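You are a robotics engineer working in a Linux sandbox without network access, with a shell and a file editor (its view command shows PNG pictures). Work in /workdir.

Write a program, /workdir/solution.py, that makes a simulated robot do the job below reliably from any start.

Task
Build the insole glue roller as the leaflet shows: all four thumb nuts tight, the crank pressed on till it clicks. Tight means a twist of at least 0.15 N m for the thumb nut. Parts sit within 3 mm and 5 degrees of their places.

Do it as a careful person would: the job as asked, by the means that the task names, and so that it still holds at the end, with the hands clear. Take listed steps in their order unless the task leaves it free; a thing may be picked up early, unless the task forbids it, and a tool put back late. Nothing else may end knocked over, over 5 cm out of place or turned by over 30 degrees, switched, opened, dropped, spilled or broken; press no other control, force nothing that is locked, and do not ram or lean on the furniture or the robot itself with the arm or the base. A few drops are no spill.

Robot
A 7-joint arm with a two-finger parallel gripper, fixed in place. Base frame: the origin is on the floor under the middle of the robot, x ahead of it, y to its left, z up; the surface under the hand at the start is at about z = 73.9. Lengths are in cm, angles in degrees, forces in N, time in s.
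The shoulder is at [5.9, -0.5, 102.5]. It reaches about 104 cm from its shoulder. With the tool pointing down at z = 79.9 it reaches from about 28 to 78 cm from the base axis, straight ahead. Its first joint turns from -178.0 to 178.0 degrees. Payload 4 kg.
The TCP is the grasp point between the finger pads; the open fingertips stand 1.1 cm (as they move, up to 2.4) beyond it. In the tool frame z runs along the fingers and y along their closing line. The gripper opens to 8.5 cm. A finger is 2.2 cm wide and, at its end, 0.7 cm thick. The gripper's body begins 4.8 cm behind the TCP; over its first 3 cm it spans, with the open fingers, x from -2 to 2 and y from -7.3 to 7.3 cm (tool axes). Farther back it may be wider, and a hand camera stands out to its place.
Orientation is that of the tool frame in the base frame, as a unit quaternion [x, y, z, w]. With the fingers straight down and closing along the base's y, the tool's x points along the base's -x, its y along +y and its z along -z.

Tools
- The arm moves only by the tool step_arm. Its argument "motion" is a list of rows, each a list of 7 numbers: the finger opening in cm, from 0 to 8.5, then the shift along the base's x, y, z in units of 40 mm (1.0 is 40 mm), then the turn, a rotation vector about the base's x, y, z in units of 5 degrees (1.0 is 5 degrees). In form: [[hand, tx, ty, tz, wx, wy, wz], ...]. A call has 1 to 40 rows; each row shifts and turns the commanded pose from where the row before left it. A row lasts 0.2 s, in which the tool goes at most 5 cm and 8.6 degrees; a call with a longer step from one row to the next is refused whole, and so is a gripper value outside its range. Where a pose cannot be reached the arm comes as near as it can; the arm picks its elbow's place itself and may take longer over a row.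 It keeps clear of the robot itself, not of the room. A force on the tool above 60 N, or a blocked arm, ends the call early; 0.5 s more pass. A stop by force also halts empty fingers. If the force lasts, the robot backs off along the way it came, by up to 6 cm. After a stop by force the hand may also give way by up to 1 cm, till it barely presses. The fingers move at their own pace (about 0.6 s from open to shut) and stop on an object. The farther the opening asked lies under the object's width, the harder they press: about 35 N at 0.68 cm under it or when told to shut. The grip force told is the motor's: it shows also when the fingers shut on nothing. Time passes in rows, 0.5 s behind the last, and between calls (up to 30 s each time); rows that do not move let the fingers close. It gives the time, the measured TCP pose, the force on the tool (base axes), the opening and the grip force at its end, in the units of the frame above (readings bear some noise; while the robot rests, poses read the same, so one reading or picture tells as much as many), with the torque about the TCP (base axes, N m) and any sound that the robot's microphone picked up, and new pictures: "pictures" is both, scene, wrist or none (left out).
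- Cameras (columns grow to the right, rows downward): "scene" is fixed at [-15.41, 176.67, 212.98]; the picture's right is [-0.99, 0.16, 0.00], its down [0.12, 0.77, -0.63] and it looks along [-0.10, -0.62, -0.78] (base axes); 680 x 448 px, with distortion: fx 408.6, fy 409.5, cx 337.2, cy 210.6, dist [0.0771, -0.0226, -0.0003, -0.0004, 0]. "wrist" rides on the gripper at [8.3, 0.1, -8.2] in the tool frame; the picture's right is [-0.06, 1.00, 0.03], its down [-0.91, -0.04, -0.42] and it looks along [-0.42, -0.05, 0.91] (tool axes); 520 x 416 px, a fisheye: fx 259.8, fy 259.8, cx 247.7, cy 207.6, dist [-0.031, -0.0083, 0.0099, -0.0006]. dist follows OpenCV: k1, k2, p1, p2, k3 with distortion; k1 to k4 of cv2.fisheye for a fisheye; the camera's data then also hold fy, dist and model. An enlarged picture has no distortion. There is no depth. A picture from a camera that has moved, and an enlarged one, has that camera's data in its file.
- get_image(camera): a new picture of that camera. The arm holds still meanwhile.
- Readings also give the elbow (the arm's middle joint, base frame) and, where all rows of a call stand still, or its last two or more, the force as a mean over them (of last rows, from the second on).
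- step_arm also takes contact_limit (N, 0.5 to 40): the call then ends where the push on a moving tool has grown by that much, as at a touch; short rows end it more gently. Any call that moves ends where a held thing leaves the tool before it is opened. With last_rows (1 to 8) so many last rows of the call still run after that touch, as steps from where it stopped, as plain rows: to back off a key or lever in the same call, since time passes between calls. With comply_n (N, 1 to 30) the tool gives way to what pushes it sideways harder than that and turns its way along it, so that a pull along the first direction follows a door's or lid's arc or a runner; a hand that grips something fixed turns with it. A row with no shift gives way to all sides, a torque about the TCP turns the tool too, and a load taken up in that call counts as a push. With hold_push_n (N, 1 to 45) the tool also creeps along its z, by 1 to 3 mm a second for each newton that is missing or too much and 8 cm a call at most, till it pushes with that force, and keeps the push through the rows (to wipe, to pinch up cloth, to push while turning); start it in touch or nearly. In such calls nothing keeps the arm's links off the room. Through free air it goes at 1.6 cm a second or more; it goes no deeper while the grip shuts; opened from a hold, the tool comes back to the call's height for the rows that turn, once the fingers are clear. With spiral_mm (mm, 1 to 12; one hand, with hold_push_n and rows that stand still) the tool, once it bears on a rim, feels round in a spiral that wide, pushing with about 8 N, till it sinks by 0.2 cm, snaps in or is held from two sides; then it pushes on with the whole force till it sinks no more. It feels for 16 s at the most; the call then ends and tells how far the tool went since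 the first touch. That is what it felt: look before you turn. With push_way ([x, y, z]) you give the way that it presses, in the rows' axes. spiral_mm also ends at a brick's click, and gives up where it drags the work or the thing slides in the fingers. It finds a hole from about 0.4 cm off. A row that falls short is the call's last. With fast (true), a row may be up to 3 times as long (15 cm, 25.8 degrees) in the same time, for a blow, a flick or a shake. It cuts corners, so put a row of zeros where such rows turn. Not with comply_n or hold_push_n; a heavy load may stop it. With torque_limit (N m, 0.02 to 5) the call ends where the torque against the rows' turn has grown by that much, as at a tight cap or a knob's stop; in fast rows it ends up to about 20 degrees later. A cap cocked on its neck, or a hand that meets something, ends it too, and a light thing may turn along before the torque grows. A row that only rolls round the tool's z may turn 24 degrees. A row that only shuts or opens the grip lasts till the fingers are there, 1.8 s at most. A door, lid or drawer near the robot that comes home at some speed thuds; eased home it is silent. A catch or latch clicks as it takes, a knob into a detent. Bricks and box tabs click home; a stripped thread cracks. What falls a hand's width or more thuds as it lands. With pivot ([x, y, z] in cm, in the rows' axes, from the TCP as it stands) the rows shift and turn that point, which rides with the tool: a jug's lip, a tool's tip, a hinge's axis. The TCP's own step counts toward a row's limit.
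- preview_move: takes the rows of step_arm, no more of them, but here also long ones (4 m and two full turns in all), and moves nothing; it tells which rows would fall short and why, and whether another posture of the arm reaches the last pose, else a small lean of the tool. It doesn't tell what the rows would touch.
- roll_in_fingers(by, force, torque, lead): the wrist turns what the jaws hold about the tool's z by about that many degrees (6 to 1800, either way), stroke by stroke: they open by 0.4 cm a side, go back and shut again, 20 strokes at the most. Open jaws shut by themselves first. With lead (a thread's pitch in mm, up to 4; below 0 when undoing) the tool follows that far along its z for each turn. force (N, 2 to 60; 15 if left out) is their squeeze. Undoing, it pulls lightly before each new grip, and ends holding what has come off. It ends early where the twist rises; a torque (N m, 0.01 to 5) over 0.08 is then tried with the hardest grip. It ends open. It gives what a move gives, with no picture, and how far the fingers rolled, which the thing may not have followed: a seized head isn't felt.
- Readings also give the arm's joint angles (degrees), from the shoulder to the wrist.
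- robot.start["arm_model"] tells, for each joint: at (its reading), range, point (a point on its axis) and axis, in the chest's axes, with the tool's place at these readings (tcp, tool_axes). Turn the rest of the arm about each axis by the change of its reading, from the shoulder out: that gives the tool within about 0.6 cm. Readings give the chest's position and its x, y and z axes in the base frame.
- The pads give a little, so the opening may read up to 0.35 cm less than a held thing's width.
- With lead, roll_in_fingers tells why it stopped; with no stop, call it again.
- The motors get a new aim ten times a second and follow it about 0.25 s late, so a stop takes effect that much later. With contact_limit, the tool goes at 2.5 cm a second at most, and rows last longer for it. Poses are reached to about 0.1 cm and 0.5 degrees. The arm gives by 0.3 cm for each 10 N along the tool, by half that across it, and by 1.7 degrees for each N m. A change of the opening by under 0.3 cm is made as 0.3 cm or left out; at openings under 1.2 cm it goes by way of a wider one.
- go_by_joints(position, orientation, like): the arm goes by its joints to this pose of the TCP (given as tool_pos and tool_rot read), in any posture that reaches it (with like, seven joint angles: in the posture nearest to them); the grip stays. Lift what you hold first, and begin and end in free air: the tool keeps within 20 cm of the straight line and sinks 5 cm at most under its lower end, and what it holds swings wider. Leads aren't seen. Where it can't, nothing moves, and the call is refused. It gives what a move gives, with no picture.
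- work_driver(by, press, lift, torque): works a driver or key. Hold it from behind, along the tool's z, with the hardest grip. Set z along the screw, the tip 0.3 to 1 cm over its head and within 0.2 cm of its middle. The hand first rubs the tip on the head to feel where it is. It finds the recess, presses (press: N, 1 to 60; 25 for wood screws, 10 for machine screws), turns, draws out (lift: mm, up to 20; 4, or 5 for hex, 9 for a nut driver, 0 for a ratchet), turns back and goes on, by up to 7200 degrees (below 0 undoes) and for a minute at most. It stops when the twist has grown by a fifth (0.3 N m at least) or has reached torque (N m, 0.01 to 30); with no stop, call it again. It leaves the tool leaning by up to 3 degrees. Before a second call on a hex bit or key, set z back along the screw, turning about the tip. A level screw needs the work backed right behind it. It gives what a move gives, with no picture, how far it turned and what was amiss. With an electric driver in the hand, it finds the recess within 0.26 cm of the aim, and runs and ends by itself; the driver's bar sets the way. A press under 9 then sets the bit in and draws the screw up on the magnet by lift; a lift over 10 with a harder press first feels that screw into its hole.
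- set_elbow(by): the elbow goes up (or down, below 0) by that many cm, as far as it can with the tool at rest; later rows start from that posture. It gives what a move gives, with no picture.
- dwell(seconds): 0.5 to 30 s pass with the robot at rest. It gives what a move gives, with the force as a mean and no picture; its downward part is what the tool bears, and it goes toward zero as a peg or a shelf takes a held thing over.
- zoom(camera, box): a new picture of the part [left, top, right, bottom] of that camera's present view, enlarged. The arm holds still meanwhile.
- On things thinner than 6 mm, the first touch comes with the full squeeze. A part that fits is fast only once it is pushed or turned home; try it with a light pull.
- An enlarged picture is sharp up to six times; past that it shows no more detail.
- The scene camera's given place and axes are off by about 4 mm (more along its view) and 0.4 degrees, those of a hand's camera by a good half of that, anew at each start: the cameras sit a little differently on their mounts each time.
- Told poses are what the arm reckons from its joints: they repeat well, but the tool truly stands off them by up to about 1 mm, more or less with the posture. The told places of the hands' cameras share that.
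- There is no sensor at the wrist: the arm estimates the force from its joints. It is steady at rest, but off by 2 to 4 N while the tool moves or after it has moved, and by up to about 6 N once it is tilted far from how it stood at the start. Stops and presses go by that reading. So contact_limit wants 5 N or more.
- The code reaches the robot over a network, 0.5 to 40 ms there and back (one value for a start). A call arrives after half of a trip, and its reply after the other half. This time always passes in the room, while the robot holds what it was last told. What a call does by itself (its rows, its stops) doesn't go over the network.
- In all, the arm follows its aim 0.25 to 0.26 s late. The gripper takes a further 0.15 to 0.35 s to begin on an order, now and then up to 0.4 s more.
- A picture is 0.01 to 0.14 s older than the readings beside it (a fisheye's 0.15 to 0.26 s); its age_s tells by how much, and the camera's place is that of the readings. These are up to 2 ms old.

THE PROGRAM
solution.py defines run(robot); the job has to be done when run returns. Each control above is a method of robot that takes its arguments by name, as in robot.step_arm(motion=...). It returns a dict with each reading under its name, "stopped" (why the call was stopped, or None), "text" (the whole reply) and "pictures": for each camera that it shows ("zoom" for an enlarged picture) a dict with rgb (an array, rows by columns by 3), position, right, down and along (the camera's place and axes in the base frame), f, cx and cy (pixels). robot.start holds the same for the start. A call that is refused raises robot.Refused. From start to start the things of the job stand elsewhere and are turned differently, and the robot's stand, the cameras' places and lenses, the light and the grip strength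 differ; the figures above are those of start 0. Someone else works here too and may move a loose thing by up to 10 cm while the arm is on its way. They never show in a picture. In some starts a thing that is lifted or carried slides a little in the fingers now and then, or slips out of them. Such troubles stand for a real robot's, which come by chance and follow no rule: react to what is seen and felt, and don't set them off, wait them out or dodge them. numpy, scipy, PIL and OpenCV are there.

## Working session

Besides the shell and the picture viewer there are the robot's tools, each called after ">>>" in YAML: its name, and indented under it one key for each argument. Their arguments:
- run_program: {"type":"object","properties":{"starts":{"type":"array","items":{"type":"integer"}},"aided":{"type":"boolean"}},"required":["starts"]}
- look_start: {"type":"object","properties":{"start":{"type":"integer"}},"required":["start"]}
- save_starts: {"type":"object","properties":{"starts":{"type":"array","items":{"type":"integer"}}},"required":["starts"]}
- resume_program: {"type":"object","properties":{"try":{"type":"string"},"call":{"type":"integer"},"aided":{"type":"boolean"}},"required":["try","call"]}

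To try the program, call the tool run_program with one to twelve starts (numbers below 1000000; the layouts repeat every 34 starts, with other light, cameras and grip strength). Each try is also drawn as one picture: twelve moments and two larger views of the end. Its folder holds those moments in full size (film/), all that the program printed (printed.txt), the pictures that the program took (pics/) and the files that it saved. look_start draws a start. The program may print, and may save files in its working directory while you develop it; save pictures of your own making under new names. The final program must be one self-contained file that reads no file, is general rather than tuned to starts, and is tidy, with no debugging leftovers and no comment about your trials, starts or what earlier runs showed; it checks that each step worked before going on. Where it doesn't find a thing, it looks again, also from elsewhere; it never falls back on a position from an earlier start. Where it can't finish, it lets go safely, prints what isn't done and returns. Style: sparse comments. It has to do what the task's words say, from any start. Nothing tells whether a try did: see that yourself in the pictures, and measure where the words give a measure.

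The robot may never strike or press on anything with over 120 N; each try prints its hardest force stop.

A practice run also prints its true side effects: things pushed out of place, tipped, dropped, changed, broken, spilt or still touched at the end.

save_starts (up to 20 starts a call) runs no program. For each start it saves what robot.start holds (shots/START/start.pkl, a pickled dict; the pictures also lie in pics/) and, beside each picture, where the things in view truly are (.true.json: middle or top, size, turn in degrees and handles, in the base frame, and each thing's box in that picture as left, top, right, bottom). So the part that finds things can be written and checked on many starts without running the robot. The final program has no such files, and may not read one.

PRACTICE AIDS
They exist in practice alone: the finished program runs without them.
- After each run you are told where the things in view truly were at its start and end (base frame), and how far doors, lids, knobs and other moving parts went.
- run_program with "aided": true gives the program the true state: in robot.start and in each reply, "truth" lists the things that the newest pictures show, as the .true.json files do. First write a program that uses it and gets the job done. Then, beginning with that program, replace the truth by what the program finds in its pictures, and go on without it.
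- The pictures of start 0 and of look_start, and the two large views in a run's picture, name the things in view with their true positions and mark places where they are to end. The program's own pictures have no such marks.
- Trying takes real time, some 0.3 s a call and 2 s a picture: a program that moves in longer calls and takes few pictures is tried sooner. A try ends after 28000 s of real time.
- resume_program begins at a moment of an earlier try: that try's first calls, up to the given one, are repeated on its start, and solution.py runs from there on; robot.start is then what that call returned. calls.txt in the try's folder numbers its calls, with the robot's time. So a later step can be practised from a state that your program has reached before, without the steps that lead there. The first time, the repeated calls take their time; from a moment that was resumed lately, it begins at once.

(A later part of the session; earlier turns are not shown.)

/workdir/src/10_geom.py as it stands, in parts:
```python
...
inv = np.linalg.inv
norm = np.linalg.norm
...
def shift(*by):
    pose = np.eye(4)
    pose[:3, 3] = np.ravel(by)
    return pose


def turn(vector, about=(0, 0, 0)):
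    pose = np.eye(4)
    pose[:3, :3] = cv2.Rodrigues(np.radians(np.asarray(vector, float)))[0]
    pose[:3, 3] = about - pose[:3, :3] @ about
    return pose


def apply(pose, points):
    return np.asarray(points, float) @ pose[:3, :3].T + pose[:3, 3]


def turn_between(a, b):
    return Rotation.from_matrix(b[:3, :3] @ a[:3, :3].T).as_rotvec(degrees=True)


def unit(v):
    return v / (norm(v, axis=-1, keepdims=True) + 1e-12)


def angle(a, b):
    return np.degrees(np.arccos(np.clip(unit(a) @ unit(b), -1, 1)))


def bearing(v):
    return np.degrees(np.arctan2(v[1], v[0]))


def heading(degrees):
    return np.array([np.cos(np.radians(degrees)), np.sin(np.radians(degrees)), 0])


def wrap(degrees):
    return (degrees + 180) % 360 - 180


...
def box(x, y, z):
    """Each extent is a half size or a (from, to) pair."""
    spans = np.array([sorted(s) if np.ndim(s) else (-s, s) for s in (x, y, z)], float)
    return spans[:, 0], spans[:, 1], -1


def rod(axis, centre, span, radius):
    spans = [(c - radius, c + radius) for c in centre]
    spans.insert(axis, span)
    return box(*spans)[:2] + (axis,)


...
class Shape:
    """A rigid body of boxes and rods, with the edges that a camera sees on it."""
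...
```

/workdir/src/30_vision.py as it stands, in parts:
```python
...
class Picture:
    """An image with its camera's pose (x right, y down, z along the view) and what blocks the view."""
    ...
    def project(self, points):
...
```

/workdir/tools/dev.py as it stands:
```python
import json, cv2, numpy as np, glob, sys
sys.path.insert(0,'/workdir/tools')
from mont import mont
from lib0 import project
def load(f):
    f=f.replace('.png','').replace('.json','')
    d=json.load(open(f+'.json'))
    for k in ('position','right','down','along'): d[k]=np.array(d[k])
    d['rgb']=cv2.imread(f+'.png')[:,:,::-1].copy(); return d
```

View /workdir/tmp/a.png

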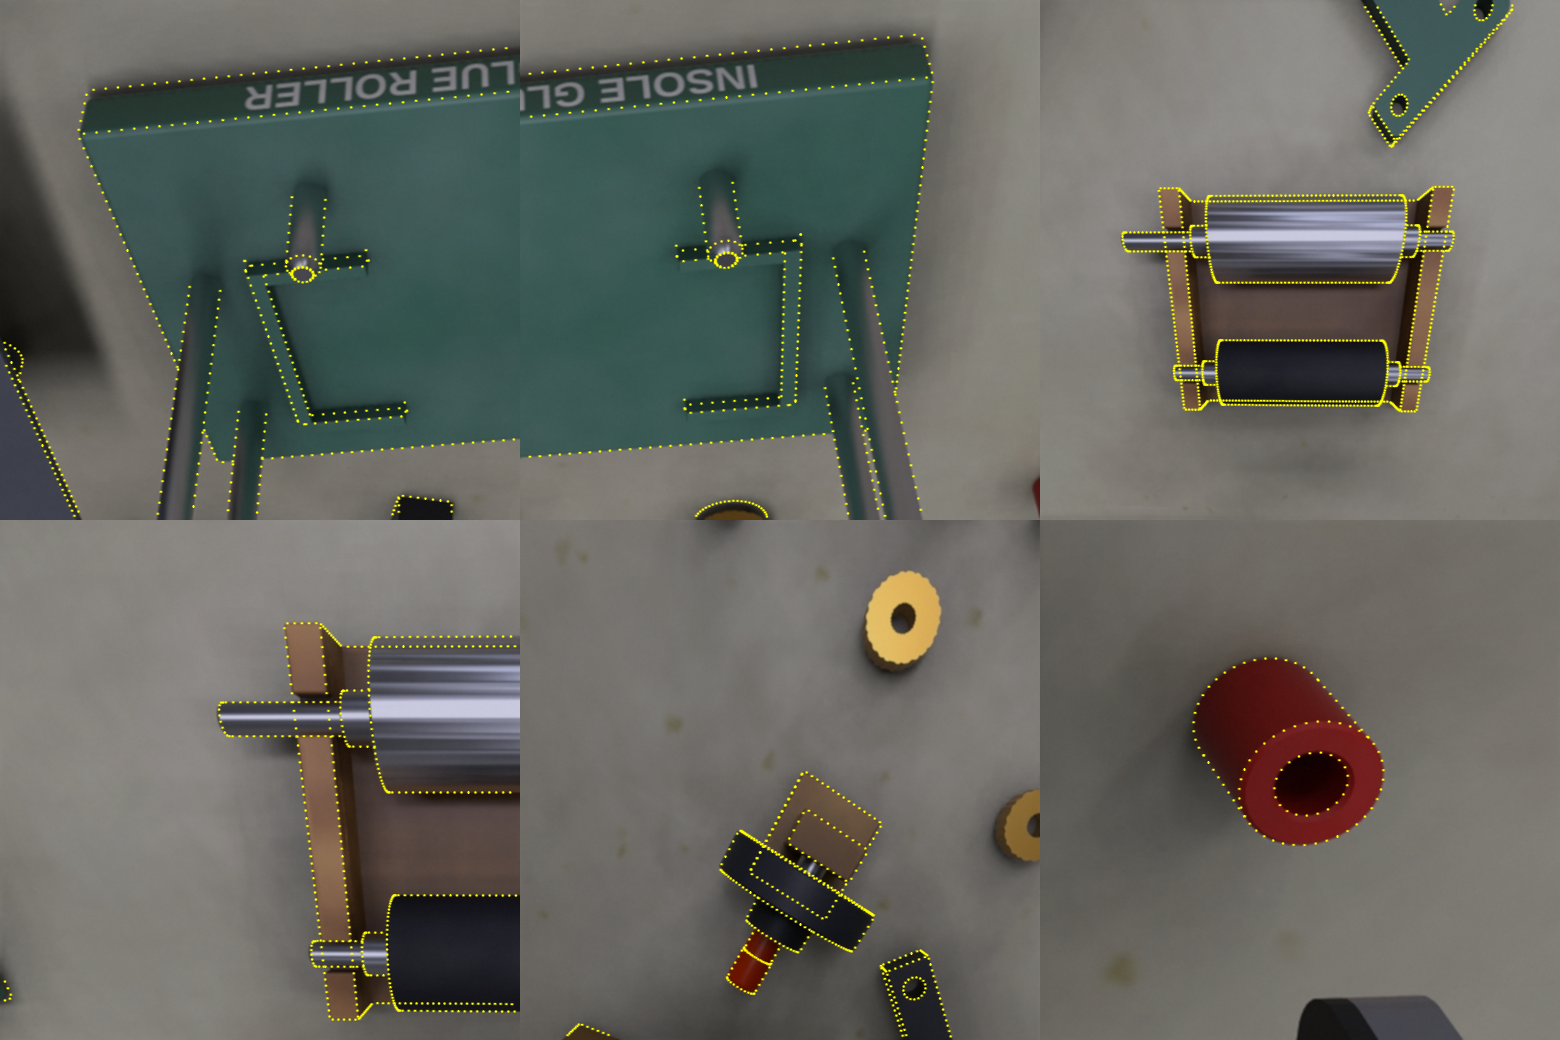

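```bash
cd /workdir
cat > src/20_parts.py <<'E'
# ---------------------------------------------------------------- the kit and the hand

SIDES = (-1, 1)
PLATE, POST_TOP, PIN_TOP = 1.45, 15.63, 4.22
POSTS = [(i * 7.8, j * 2.7) for i in SIDES for j in SIDES]
PINS = [(i * 4.5, -5.6) for i in SIDES]


def bearing_block(height, grooves):
    bores = [rod(2, (0, j * 2.7), (0, height), 0.47) for j in SIDES] + [rod(0, (0, z), 0.89, 0.56) for z in grooves]
    lines = [((-0.89, j * 0.56, z), (0.89, j * 0.56, z)) for j in SIDES for z in grooves]
    return Shape([box(0.89, 3.79, (0, height))], bores, lines)


def ring(radius, bore, height):
    return Shape([rod(2, (0, 0), (0, height), radius)], [rod(2, (0, 0), (0, height), bore)], step=0.2)


def roller(shaft_end):
    return Shape([rod(0, (0, 0), 5.46, 2.19), rod(0, (0, 0), 6.7, 0.8), rod(0, (0, 0), (-8.8, shaft_end), 0.5)])


BASE = Shape([box(9.48, (-8.18, 5.28), (0.1, PLATE))]
             + [rod(2, p, (1, POST_TOP - 0.22), 0.395) for p in POSTS]
             + [rod(2, p, (POST_TOP - 0.04, POST_TOP), 0.3) for p in POSTS]
             + [rod(2, p, (1, PIN_TOP - 0.3), 0.4) for p in PINS]
             + [rod(2, p, (PIN_TOP - 0.04, PIN_TOP), 0.25) for p in PINS]
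             + [box((i * 6.2, i * 6.6), 3.42, (1, 1.75)) for i in SIDES]
             + [box((i * 3.5, i * 6.6), (j * 3.02, j * 3.42), (1, 1.75)) for i in SIDES for j in SIDES], step=0.35)
TROUGH = Shape([box(6.04, 2.9, (0, 2.16))], [box(5.77, 2.63, (0.25, 2.16))], step=0.35)
BOTTOM_BEARING = bearing_block(3.19, [3.19])
MIDDLE_BEARING = bearing_block(4.39, [0, 4.39])
COVER = bearing_block(1.57, [0])
RIBBED_ROLLER, RUBBER_ROLLER = roller(10.9), roller(8.8)
FEED_PLATE = Shape([box(5.82, (-2.63, -2.37), (0, 5.58)), box(6, (-2.37, 2.65), (5.03, 5.32))]
                   + [box((i * 5.82, i * 6), (-2.37, 2.65), (5.03, 6.05)) for i in SIDES]
                   + [rod(2, (i * 4.5, -0.42), (0, 5.2), 0.8) for i in SIDES], step=0.3)
SLEEVE, NUT = ring(0.9, 0.46, 1.93), ring(1.22, 0.42, 1.48)
BRIDGE = Shape([box(8, 1.2, (0, 0.98))] + [box((i * 6.7, i * 8.9), 3.8, (0, 0.98)) for i in SIDES],
               [rod(2, p, (0, 0.98), 0.47) for p in POSTS], step=0.3)
CRANK = Shape([rod(0, (0, 0), (0, 1.38), 2.77), rod(0, (0, 0), (1, 2.4), 1.1), rod(0, (0, -2), (1, 4.95), 0.6)])
STAND = Shape([box((-2, 2.2), 1.8, (0, 0.4)), box(0.56, 1.2, (0, 5.9))])
CRADLE = Shape([box(8.4, 6.5, (0, 0.42))] + [box((i * 7.22, i * 8.4), 6.5, (0, 3.25)) for i in SIDES], step=0.4)


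def fingertip(opening):
    """How far the fingertips stand beyond the TCP; the fingers swing on links."""
    return np.sqrt(5.715 ** 2 - (opening / 2 - 0.6) ** 2) - 3.3


@lru_cache(64)
def hand_shape(opening):
    tip, pad = fingertip(opening), opening / 2
    solids = [box(2, 4.3, (-10.2, -4.8)), rod(2, (0, 0), (-20, -10.2), 3.8), rod(2, (0, 0), (-35, -20), 4.6),
              box((-5.3, -3.1), 1.7, (-12.1, -8.3)), box((5.6, 9.8), 1.7, (-11.7, -8)),
              box((3, 7), 1, (-12.6, -9.8)), box((3.2, 7.5), 4.6, (-16.4, -13.9))]
    for s in SIDES:
        solids += [box(1.12, (s * pad, s * (pad + 0.72)), (tip - 3.8, tip)),
                   box(0.75, (s * (pad + 0.3), s * (pad + 1.35)), (tip - 4.2, tip - 0.6)),
                   box(1.4, (s * pad, s * (pad + 3.1)), (tip - 5.7, tip - 4)),
                   box(1.8, (s * max(pad - 1.8, 0), s * (5 + pad / 2)), (tip - 7.2, tip - 5.7)),
                   box(1.4, (s * 4, s * (6.4 + pad / 5)), (-9.5, tip - 7.2))]
    return Shape(solids)


E
cat > src/50_arm.py <<'E'
# ---------------------------------------------------------------- the arm

DOWN = np.diag([1.0, -1, -1, 1])
OPEN = 8.5


class Trouble(Exception):
    """A step did not work out."""


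def hand_pose(point, yaw, tilt=0.0):
    """Fingers down, the camera's side toward yaw; a tilt lifts that side."""
    return shift(point) @ turn(yaw * Z) @ turn(-tilt * Y) @ DOWN


def lean_and_yaw(pose):
    lean = unit(np.cross(-Z, pose[:3, 2])) * angle(-Z, pose[:3, 2])
    return lean, bearing((turn(-lean) @ pose)[:3, 0])


def eased(steps):
    """Fractions of a move that starts and ends softly and goes no faster than in so many steps."""
    count = int(np.ceil(steps)) + 2
    pace = np.minimum(np.minimum(np.arange(1, count + 1), np.arange(count, 0, -1)), 3)
    return np.cumsum(pace) / pace.sum()


def camera_pose(data):
    pose = shift(data["position"])
    pose[:3, :3] = Rotation.from_matrix(np.c_[data["right"], data["down"], data["along"]]).as_matrix()
    return pose


class Arm:
    """Moves the hand to absolute poses and takes pictures with its camera."""

    def __init__(self, robot):
        self.robot, self.reading = robot, robot.start
        self.aim = self.pose
        self.grip = min(OPEN, self.opening)
        self.lens = robot.start["pictures"]["wrist"]
        self.told_mount = inv(self.pose) @ camera_pose(self.lens)
        self.mount = self.told_mount
        model = robot.start["arm_model"]
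        joints = np.array(model["point"])
        self.shoulder = robot.start["chest position"] + np.r_[joints[0, :2], joints[1, 2]]
        self.upper, self.fore, self.hand = norm(np.diff([*joints[1::2], model["tcp"]], axis=0), axis=1)

    @property
    def pose(self):
        pose = shift(self.reading["tool_pos"])
        pose[:3, :3] = Rotation.from_quat(self.reading["tool_rot"]).as_matrix()
        return pose

    @property
    def opening(self):
        return self.reading["opening"]

    @property
    def force(self):
        return np.array(self.reading["force"])

    def call(self, control, **arguments):
        reply = getattr(self.robot, control)(**arguments)
        if "tool_pos" in reply:
            self.reading = reply
        return reply

    def azimuth(self, point):
        return bearing(point - self.shoulder)

    def wrist(self, pose):
        return apply(pose, -self.hand * Z)

    def reaches(self, pose, spare=0.8):
        out = self.wrist(pose) - self.shoulder
        span = norm(out)
        if not 26 < span < self.upper + self.fore - spare or norm(out[:2]) < 20:
            return False
        bend = np.degrees(np.arccos(min(1, (span ** 2 + self.fore ** 2 - self.upper ** 2) / (2 * span * self.fore))))
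        return angle(out, pose[:3, 2]) - 0.7 * bend < 113

    def twist(self, pose):
        """About how far the last joint stands from the middle of its range in this pose."""
        here = self.reading["joint angles"][6] - lean_and_yaw(self.aim)[1] + self.azimuth(self.wrist(self.aim))
        return wrap(here + lean_and_yaw(pose)[1] - self.azimuth(self.wrist(pose)))

    def follow(self, poses, **options):
        """Goes through the poses, one a row. Returns why it stopped early, or None."""
        for first in range(0, len(poses), 40):
            rows, aim = [], self.aim
            for pose in poses[first:first + 40]:
                rows.append(np.r_[self.grip, (pose[:3, 3] - aim[:3, 3]) / 4, turn_between(aim, pose) / 5].tolist())
                aim = pose
            reply = self.call("step_arm", motion=rows, **options)
            short = "short" in reply["text"] or norm(self.pose[:3, 3] - aim[:3, 3]) > 2
            self.aim = self.pose if reply["stopped"] or short else aim
            if reply["stopped"] or short:
                return reply["stopped"] or "the pose is out of reach"
        return None

    def path_to(self, goal, pace):
        """A straight path at up to pace cm a row."""
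        start, spin = self.aim, turn_between(self.aim, goal)
        way = goal[:3, 3] - start[:3, 3]
        return [shift(t * way) @ turn(t * spin, start[:3, 3]) @ start
                for t in eased(max(norm(way) / pace, norm(spin) / 8))]

    def swing(self, start, goal):
        """A path round the robot that turns the hand the way its last joint allows."""
        ends = []
        for pose in start, goal:
            lean, yaw = lean_and_yaw(pose)
            out = pose[:3, 3] - self.shoulder
            ends.append(np.r_[norm(out[:2]), bearing(out), out[2], yaw, apply(turn(-bearing(out) * Z), lean)])
        a, b = ends
        b[3] += 360 * round((a[3] + self.twist(goal) - self.twist(start) + b[1] - a[1] - b[3]) / 360)
        length = norm([b[0] - a[0], np.radians(b[1] - a[1]) * max(a[0], b[0]), b[2] - a[2]])
        spin = abs(b[3] - a[3]) + norm(b[4:] - a[4:]) + abs(b[1] - a[1]) * np.radians(max(norm(a[4:]), norm(b[4:])))
        states = [a + t * (b - a) for t in eased(max(length / 4, spin / 8.3))]
        return [shift(self.shoulder + s[0] * heading(s[1]) + s[2] * Z) @ turn(apply(turn(s[1] * Z), s[4:]))
                @ turn(s[3] * Z) @ DOWN for s in states]

    def go(self, poses, **options):
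        stop = self.follow(poses, **options)
        if stop:
            raise Trouble(stop)

    def move(self, goal, pace=3.0, rest=0):
        self.go(self.path_to(goal, pace) + [goal] * rest)

    def settle(self):
        """In free air, takes out what is left between the aim and the pose reached."""
        goal = self.aim
        if norm(goal[:3, 3] - self.pose[:3, 3]) > 0.04 or norm(turn_between(self.pose, goal)) > 0.25:
            self.aim = self.pose
            self.go([goal] * 3)

    def set_grip(self, opening, rows=3):
        self.grip = float(np.clip(opening, 0, OPEN))
        self.follow([self.aim] * rows)

    def picture(self, data):
        tool = camera_pose(data) @ inv(self.told_mount)
        return Picture(np.asarray(data["rgb"]), tool @ self.mount, data["f"], (data["cx"], data["cy"]),
                       data.get("dist"), [(hand_shape(round(self.opening, 1)), tool)])

    def look(self):
        return self.picture(self.call("get_image", camera="wrist")["pictures"]["wrist"])

    def zoom(self, points, border=12):
        """An enlarged picture that holds the points, as far as they are in view."""
        view = self.picture(self.lens)
        view.pose = self.pose @ self.mount
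        pixels = np.clip(view.project(points), view.centre - 0.7 * view.f, view.centre + 0.7 * view.f)
        middle, half = (pixels.max(0) + pixels.min(0)) / 2, np.maximum(np.ptp(pixels, axis=0) / 2 + border, 44)
        frame = np.clip([middle - half, middle + half], 0, view.size).astype(int).ravel().tolist()
        return self.picture(self.call("zoom", camera="wrist", box=frame)["pictures"]["zoom"])


E
cat > tmp/collect.py <<'E'
import time, pickle
def run(robot):
    t0=time.time()
    arm=Arm(robot)
    b=[t for t in robot.start['truth'] if 'base' in t['name']][0]
    z0=b['foot_top_z'][0]; B=shift(*b['centre'][:2],z0)@turn(b['yaw']*Z)@shift(0,1.45,0)
    out={'B':B,'truth':list(robot.start['truth']),'survey':[],'cal':[],'mount':arm.mount}
    def keep(p): return dict(rgb=p.rgb,pose=p.pose,f=p.f,centre=p.centre,fisheye=p.fisheye,opening=arm.opening)
    def to(T,rest=2): arm.go(arm.swing(arm.aim,T)+[T]*rest)
    def view(az,r,h,tilt):
        T=hand_pose(0*Z,az,tilt); p=arm.shoulder+r*heading(az); p[2]=z0+h
        return shift(p-apply(T,arm.mount[:3,3]))@T
    arm.move(shift(0,0,max(0,z0+30-arm.aim[2,3]))@arm.aim)
    az=arm.azimuth(B[:3,3])
    for a,r in [(arm.azimuth(arm.aim[:3,3])-az,52),(-33,44),(0,44),(33,44),(30,66),(0,66),(-30,66)]:
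        to(view(az+a,r,43,18)); rep=arm.call("get_image", camera="wrist"); out['survey'].append(keep(arm.picture(rep['pictures']['wrist']))); out['truth']+=rep['truth']
    for ph in (-135,-45,45,135):
        to(hand_pose(apply(B,(0,0,24))+2*heading(az+ph),az+ph),3)
        out['cal'].append(keep(arm.zoom(apply(B,np.vstack(BASE.corners)))))
    ph=min((b['yaw'],b['yaw']+180),key=lambda y:abs(wrap(y-az)))
    arm.grip=4
    to(hand_pose(apply(B,(0,0,21)),ph),3)
    out['fing']=keep(arm.zoom(apply(arm.pose,[(x,y,z) for x in(-1.1,1.1) for y in(-2.8,2.8) for z in(-1.4,2.3)])))
    arm.grip=0
    arm.move(hand_pose(apply(B,(0,0,4.8)),ph),rest=3)
    arm.follow(arm.path_to(shift(0,0,-1.6)@arm.aim,.12),contact_limit=6); r=arm.call('dwell',seconds=.5)
    out['touch']=(r['tool_pos'],r['force'])
    arm.move(hand_pose(apply(B,(0,0,24)),ph))
    pickle.dump(out,open('data.pkl','wb')); print(round(time.time()-t0),round(t0%10000),round(r['tool_pos'][2]-z0,2),r['force'][2])
E
cat src/*.py tmp/collect.py > solution.py
```

```text
(no output)
```

>>> run_program:
  starts: [2,9,33]
  aided: true

```text
start 2: the program ran to its end; ended at 51 s after 29 calls; force stops 0; side effects: none; picture: runs/008_start2/film.png
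truly, at the start (base frame, cm): glue roller base middle [27.2, 53.0, 81.1], turned -50.0 degrees; glue trough middle [9.8, 43.8, 74.3], turned -46.0 degrees; bottom bearing middle [49.7, 23.6, 74.8], turned 174.0 degrees; bottom bearing middle [46.4, 45.0, 74.8], turned 153.0 degrees; ribbed roller middle [7.4, 65.4, 76.2], turned -126.0 degrees; feed plate middle [36.1, 64.6, 76.3], turned 136.0 degrees; middle bearing middle [68.0, 24.5, 75.5], turned 174.0 degrees; middle bearing middle [41.3, 34.8, 75.5], turned -24.0 degrees; rubber roller middle [11.1, 72.4, 76.2], turned 54.0 degrees; bearing cover middle [61.1, 39.9, 74.0], turned -22.0 degrees; bearing cover middle [22.1, 31.7, 74.0], turned -126.0 degrees; buffer sleeve middle [56.4, 42.5, 74.2], turned -113.0 degrees; buffer sleeve middle [44.7, 30.5, 74.2], turned -168.0 degrees; buffer sleeve middle [58.6, 48.7, 74.2], turned 136.0 degrees; buffer sleeve middle [42.2, 28.3, 74.2], turned 88.0 degrees; top bridge middle [-8.2, 61.8, 73.7], turned -50.0 degrees
truly, at the end (base frame, cm): glue roller base middle [27.2, 53.0, 81.1], turned -50.0 degrees; glue trough middle [9.8, 43.8, 74.3], turned -46.0 degrees; bottom bearing middle [49.7, 23.6, 74.8], turned 174.0 degrees; bottom bearing middle [46.4, 45.0, 74.8], turned 153.0 degrees; ribbed roller middle [7.4, 65.4, 76.2], turned -126.0 degrees; feed plate middle [36.1, 64.6, 76.3], turned 136.0 degrees; middle bearing middle [68.0, 24.5, 75.5], turned 174.0 degrees; middle bearing middle [41.3, 34.8, 75.5], turned -24.0 degrees; rubber roller middle [11.1, 72.4, 76.2], turned 54.0 degrees; bearing cover middle [61.1, 39.9, 74.0], turned -22.0 degrees; bearing cover middle [22.1, 31.7, 74.0], turned -126.0 degrees; buffer sleeve middle [44.7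, 30.5, 74.2], turned -168.0 degrees; buffer sleeve middle [58.6, 48.7, 74.2], turned 136.0 degrees; buffer sleeve middle [42.2, 28.3, 74.2], turned 88.0 degrees; top bridge middle [-8.2, 61.8, 73.7], turned -50.0 degrees; thumb nut middle [45.9, 56.4, 74.0], turned 140.0 degrees
47 7939 4.01 -1.2

start 9: the program ran to its end; ended at 51 s after 29 calls; force stops 0; side effects: none; picture: runs/008_start9/film.png
truly, at the start (base frame, cm): glue roller base middle [43.9, 38.9, 82.0], turned -65.0 degrees; glue trough middle [46.3, 66.2, 75.3], turned 120.0 degrees; bottom bearing middle [41.5, 12.5, 75.8], turned 46.0 degrees; bottom bearing middle [62.1, 31.0, 75.8], turned -21.0 degrees; ribbed roller middle [31.0, 59.2, 77.2], turned -147.0 degrees; feed plate middle [33.9, 30.5, 77.2], turned 127.0 degrees; middle bearing middle [82.6, 8.1, 76.4], turned -158.0 degrees; middle bearing middle [77.4, 5.6, 76.4], turned -171.0 degrees; rubber roller middle [37.0, 64.4, 77.2], turned 33.0 degrees; bearing cover middle [34.0, 18.9, 75.0], turned 50.0 degrees; bearing cover middle [50.8, 1.2, 75.0], turned -5.0 degrees; buffer sleeve middle [53.1, 45.3, 75.2], turned 92.0 degrees; buffer sleeve middle [57.2, 43.1, 75.2], turned -126.0 degrees; buffer sleeve middle [47.0, 17.6, 75.2], turned 138.0 degrees; buffer sleeve middle [40.1, 18.7, 75.2], turned -81.0 degrees; top bridge middle [15.8, 56.7, 74.7], turned -29.0 degrees
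truly, at the end (base frame, cm): glue roller base middle [43.9, 38.9, 82.0], turned -65.0 degrees; glue trough middle [46.3, 66.2, 75.3], turned 120.0 degrees; bottom bearing middle [41.5, 12.5, 75.8], turned 46.0 degrees; bottom bearing middle [62.1, 31.0, 75.8], turned -21.0 degrees; ribbed roller middle [31.0, 59.2, 77.2], turned -147.0 degrees; feed plate middle [33.9, 30.5, 77.2], turned 127.0 degrees; middle bearing middle [82.6, 8.1, 76.4], turned -158.0 degrees; middle bearing middle [77.4, 5.6, 76.4], turned -171.0 degrees; rubber roller middle [37.0, 64.4, 77.2], turned 33.0 degrees; bearing cover middle [34.0, 18.9, 75.0], turned 50.0 degrees; bearing cover middle [50.8, 1.2, 75.0], turned -5.0 degrees; buffer sleeve middle [53.1, 45.3, 75.2], turned 92.0 degrees; buffer sleeve middle [57.2, 43.1, 75.2], turned -126.0 degrees; buffer sleeve middle [47.0, 17.6, 75.2], turned 138.0 degrees; buffer sleeve middle [40.1, 18.7, 75.2], turned -81.0 degrees; top bridge middle [15.8, 56.7, 74.7], turned -29.0 degrees
45 7939 3.95 0.3

start 33: the program ran to its end; ended at 55 s after 29 calls; force stops 0; side effects: none; picture: runs/008_start33/film.png
truly, at the start (base frame, cm): glue roller base middle [31.5, 55.5, 81.3], turned -2.0 degrees; glue trough middle [10.8, 39.9, 74.6], turned -65.0 degrees; bottom bearing middle [63.0, 36.1, 75.1], turned -161.0 degrees; bottom bearing middle [38.9, 37.0, 75.1], turned -35.0 degrees; ribbed roller middle [9.8, 63.6, 76.5], turned -132.0 degrees; feed plate middle [22.8, 31.1, 76.6], turned 36.0 degrees; middle bearing middle [30.0, 26.4, 75.7], turned 40.0 degrees; rubber roller middle [14.3, 70.1, 76.5], turned 48.0 degrees; bearing cover middle [39.3, 16.1, 74.3], turned -36.0 degrees; buffer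 sleeve middle [53.1, 47.3, 74.5], turned -55.0 degrees; buffer sleeve middle [43.4, 26.7, 74.5], turned 143.0 degrees; buffer sleeve middle [42.7, 30.7, 74.5], turned 104.0 degrees; top bridge middle [-1.2, 55.4, 74.0], turned -33.0 degrees; thumb nut middle [43.0, 45.0, 74.3], turned -121.0 degrees; thumb nut middle [44.6, 15.1, 74.3], turned -45.0 degrees; thumb nut middle [38.8, 23.1, 74.3], turned -25.0 degrees
truly, at the end (base frame, cm): glue roller base middle [31.5, 55.5, 81.3], turned -2.0 degrees; glue trough middle [10.8, 39.9, 74.6], turned -65.0 degrees; bottom bearing middle [63.0, 36.1, 75.1], turned -161.0 degrees; bottom bearing middle [38.9, 37.0, 75.1], turned -35.0 degrees; ribbed roller middle [9.8, 63.6, 76.5], turned -132.0 degrees; feed plate middle [22.8, 31.1, 76.6], turned 36.0 degrees; middle bearing middle [30.0, 26.4, 75.7], turned 40.0 degrees; middle bearing middle [59.7, 25.1, 75.7], turned 63.0 degrees; rubber roller middle [14.3, 70.1, 76.5], turned 48.0 degrees; bearing cover middle [39.3, 16.1, 74.3], turned -36.0 degrees; bearing cover middle [69.8, 24.1, 74.3], turned 29.0 degrees; buffer sleeve middle [53.1, 47.3, 74.5], turned -55.0 degrees; buffer sleeve middle [43.4, 26.7, 74.5], turned 143.0 degrees; buffer sleeve middle [40.0, 9.8, 74.5], turned 99.0 degrees; buffer sleeve middle [42.7, 30.7, 74.5], turned 104.0 degrees; top bridge middle [-1.2, 55.4, 74.0], turned -33.0 degrees
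48 7939 4.01 1.0
```

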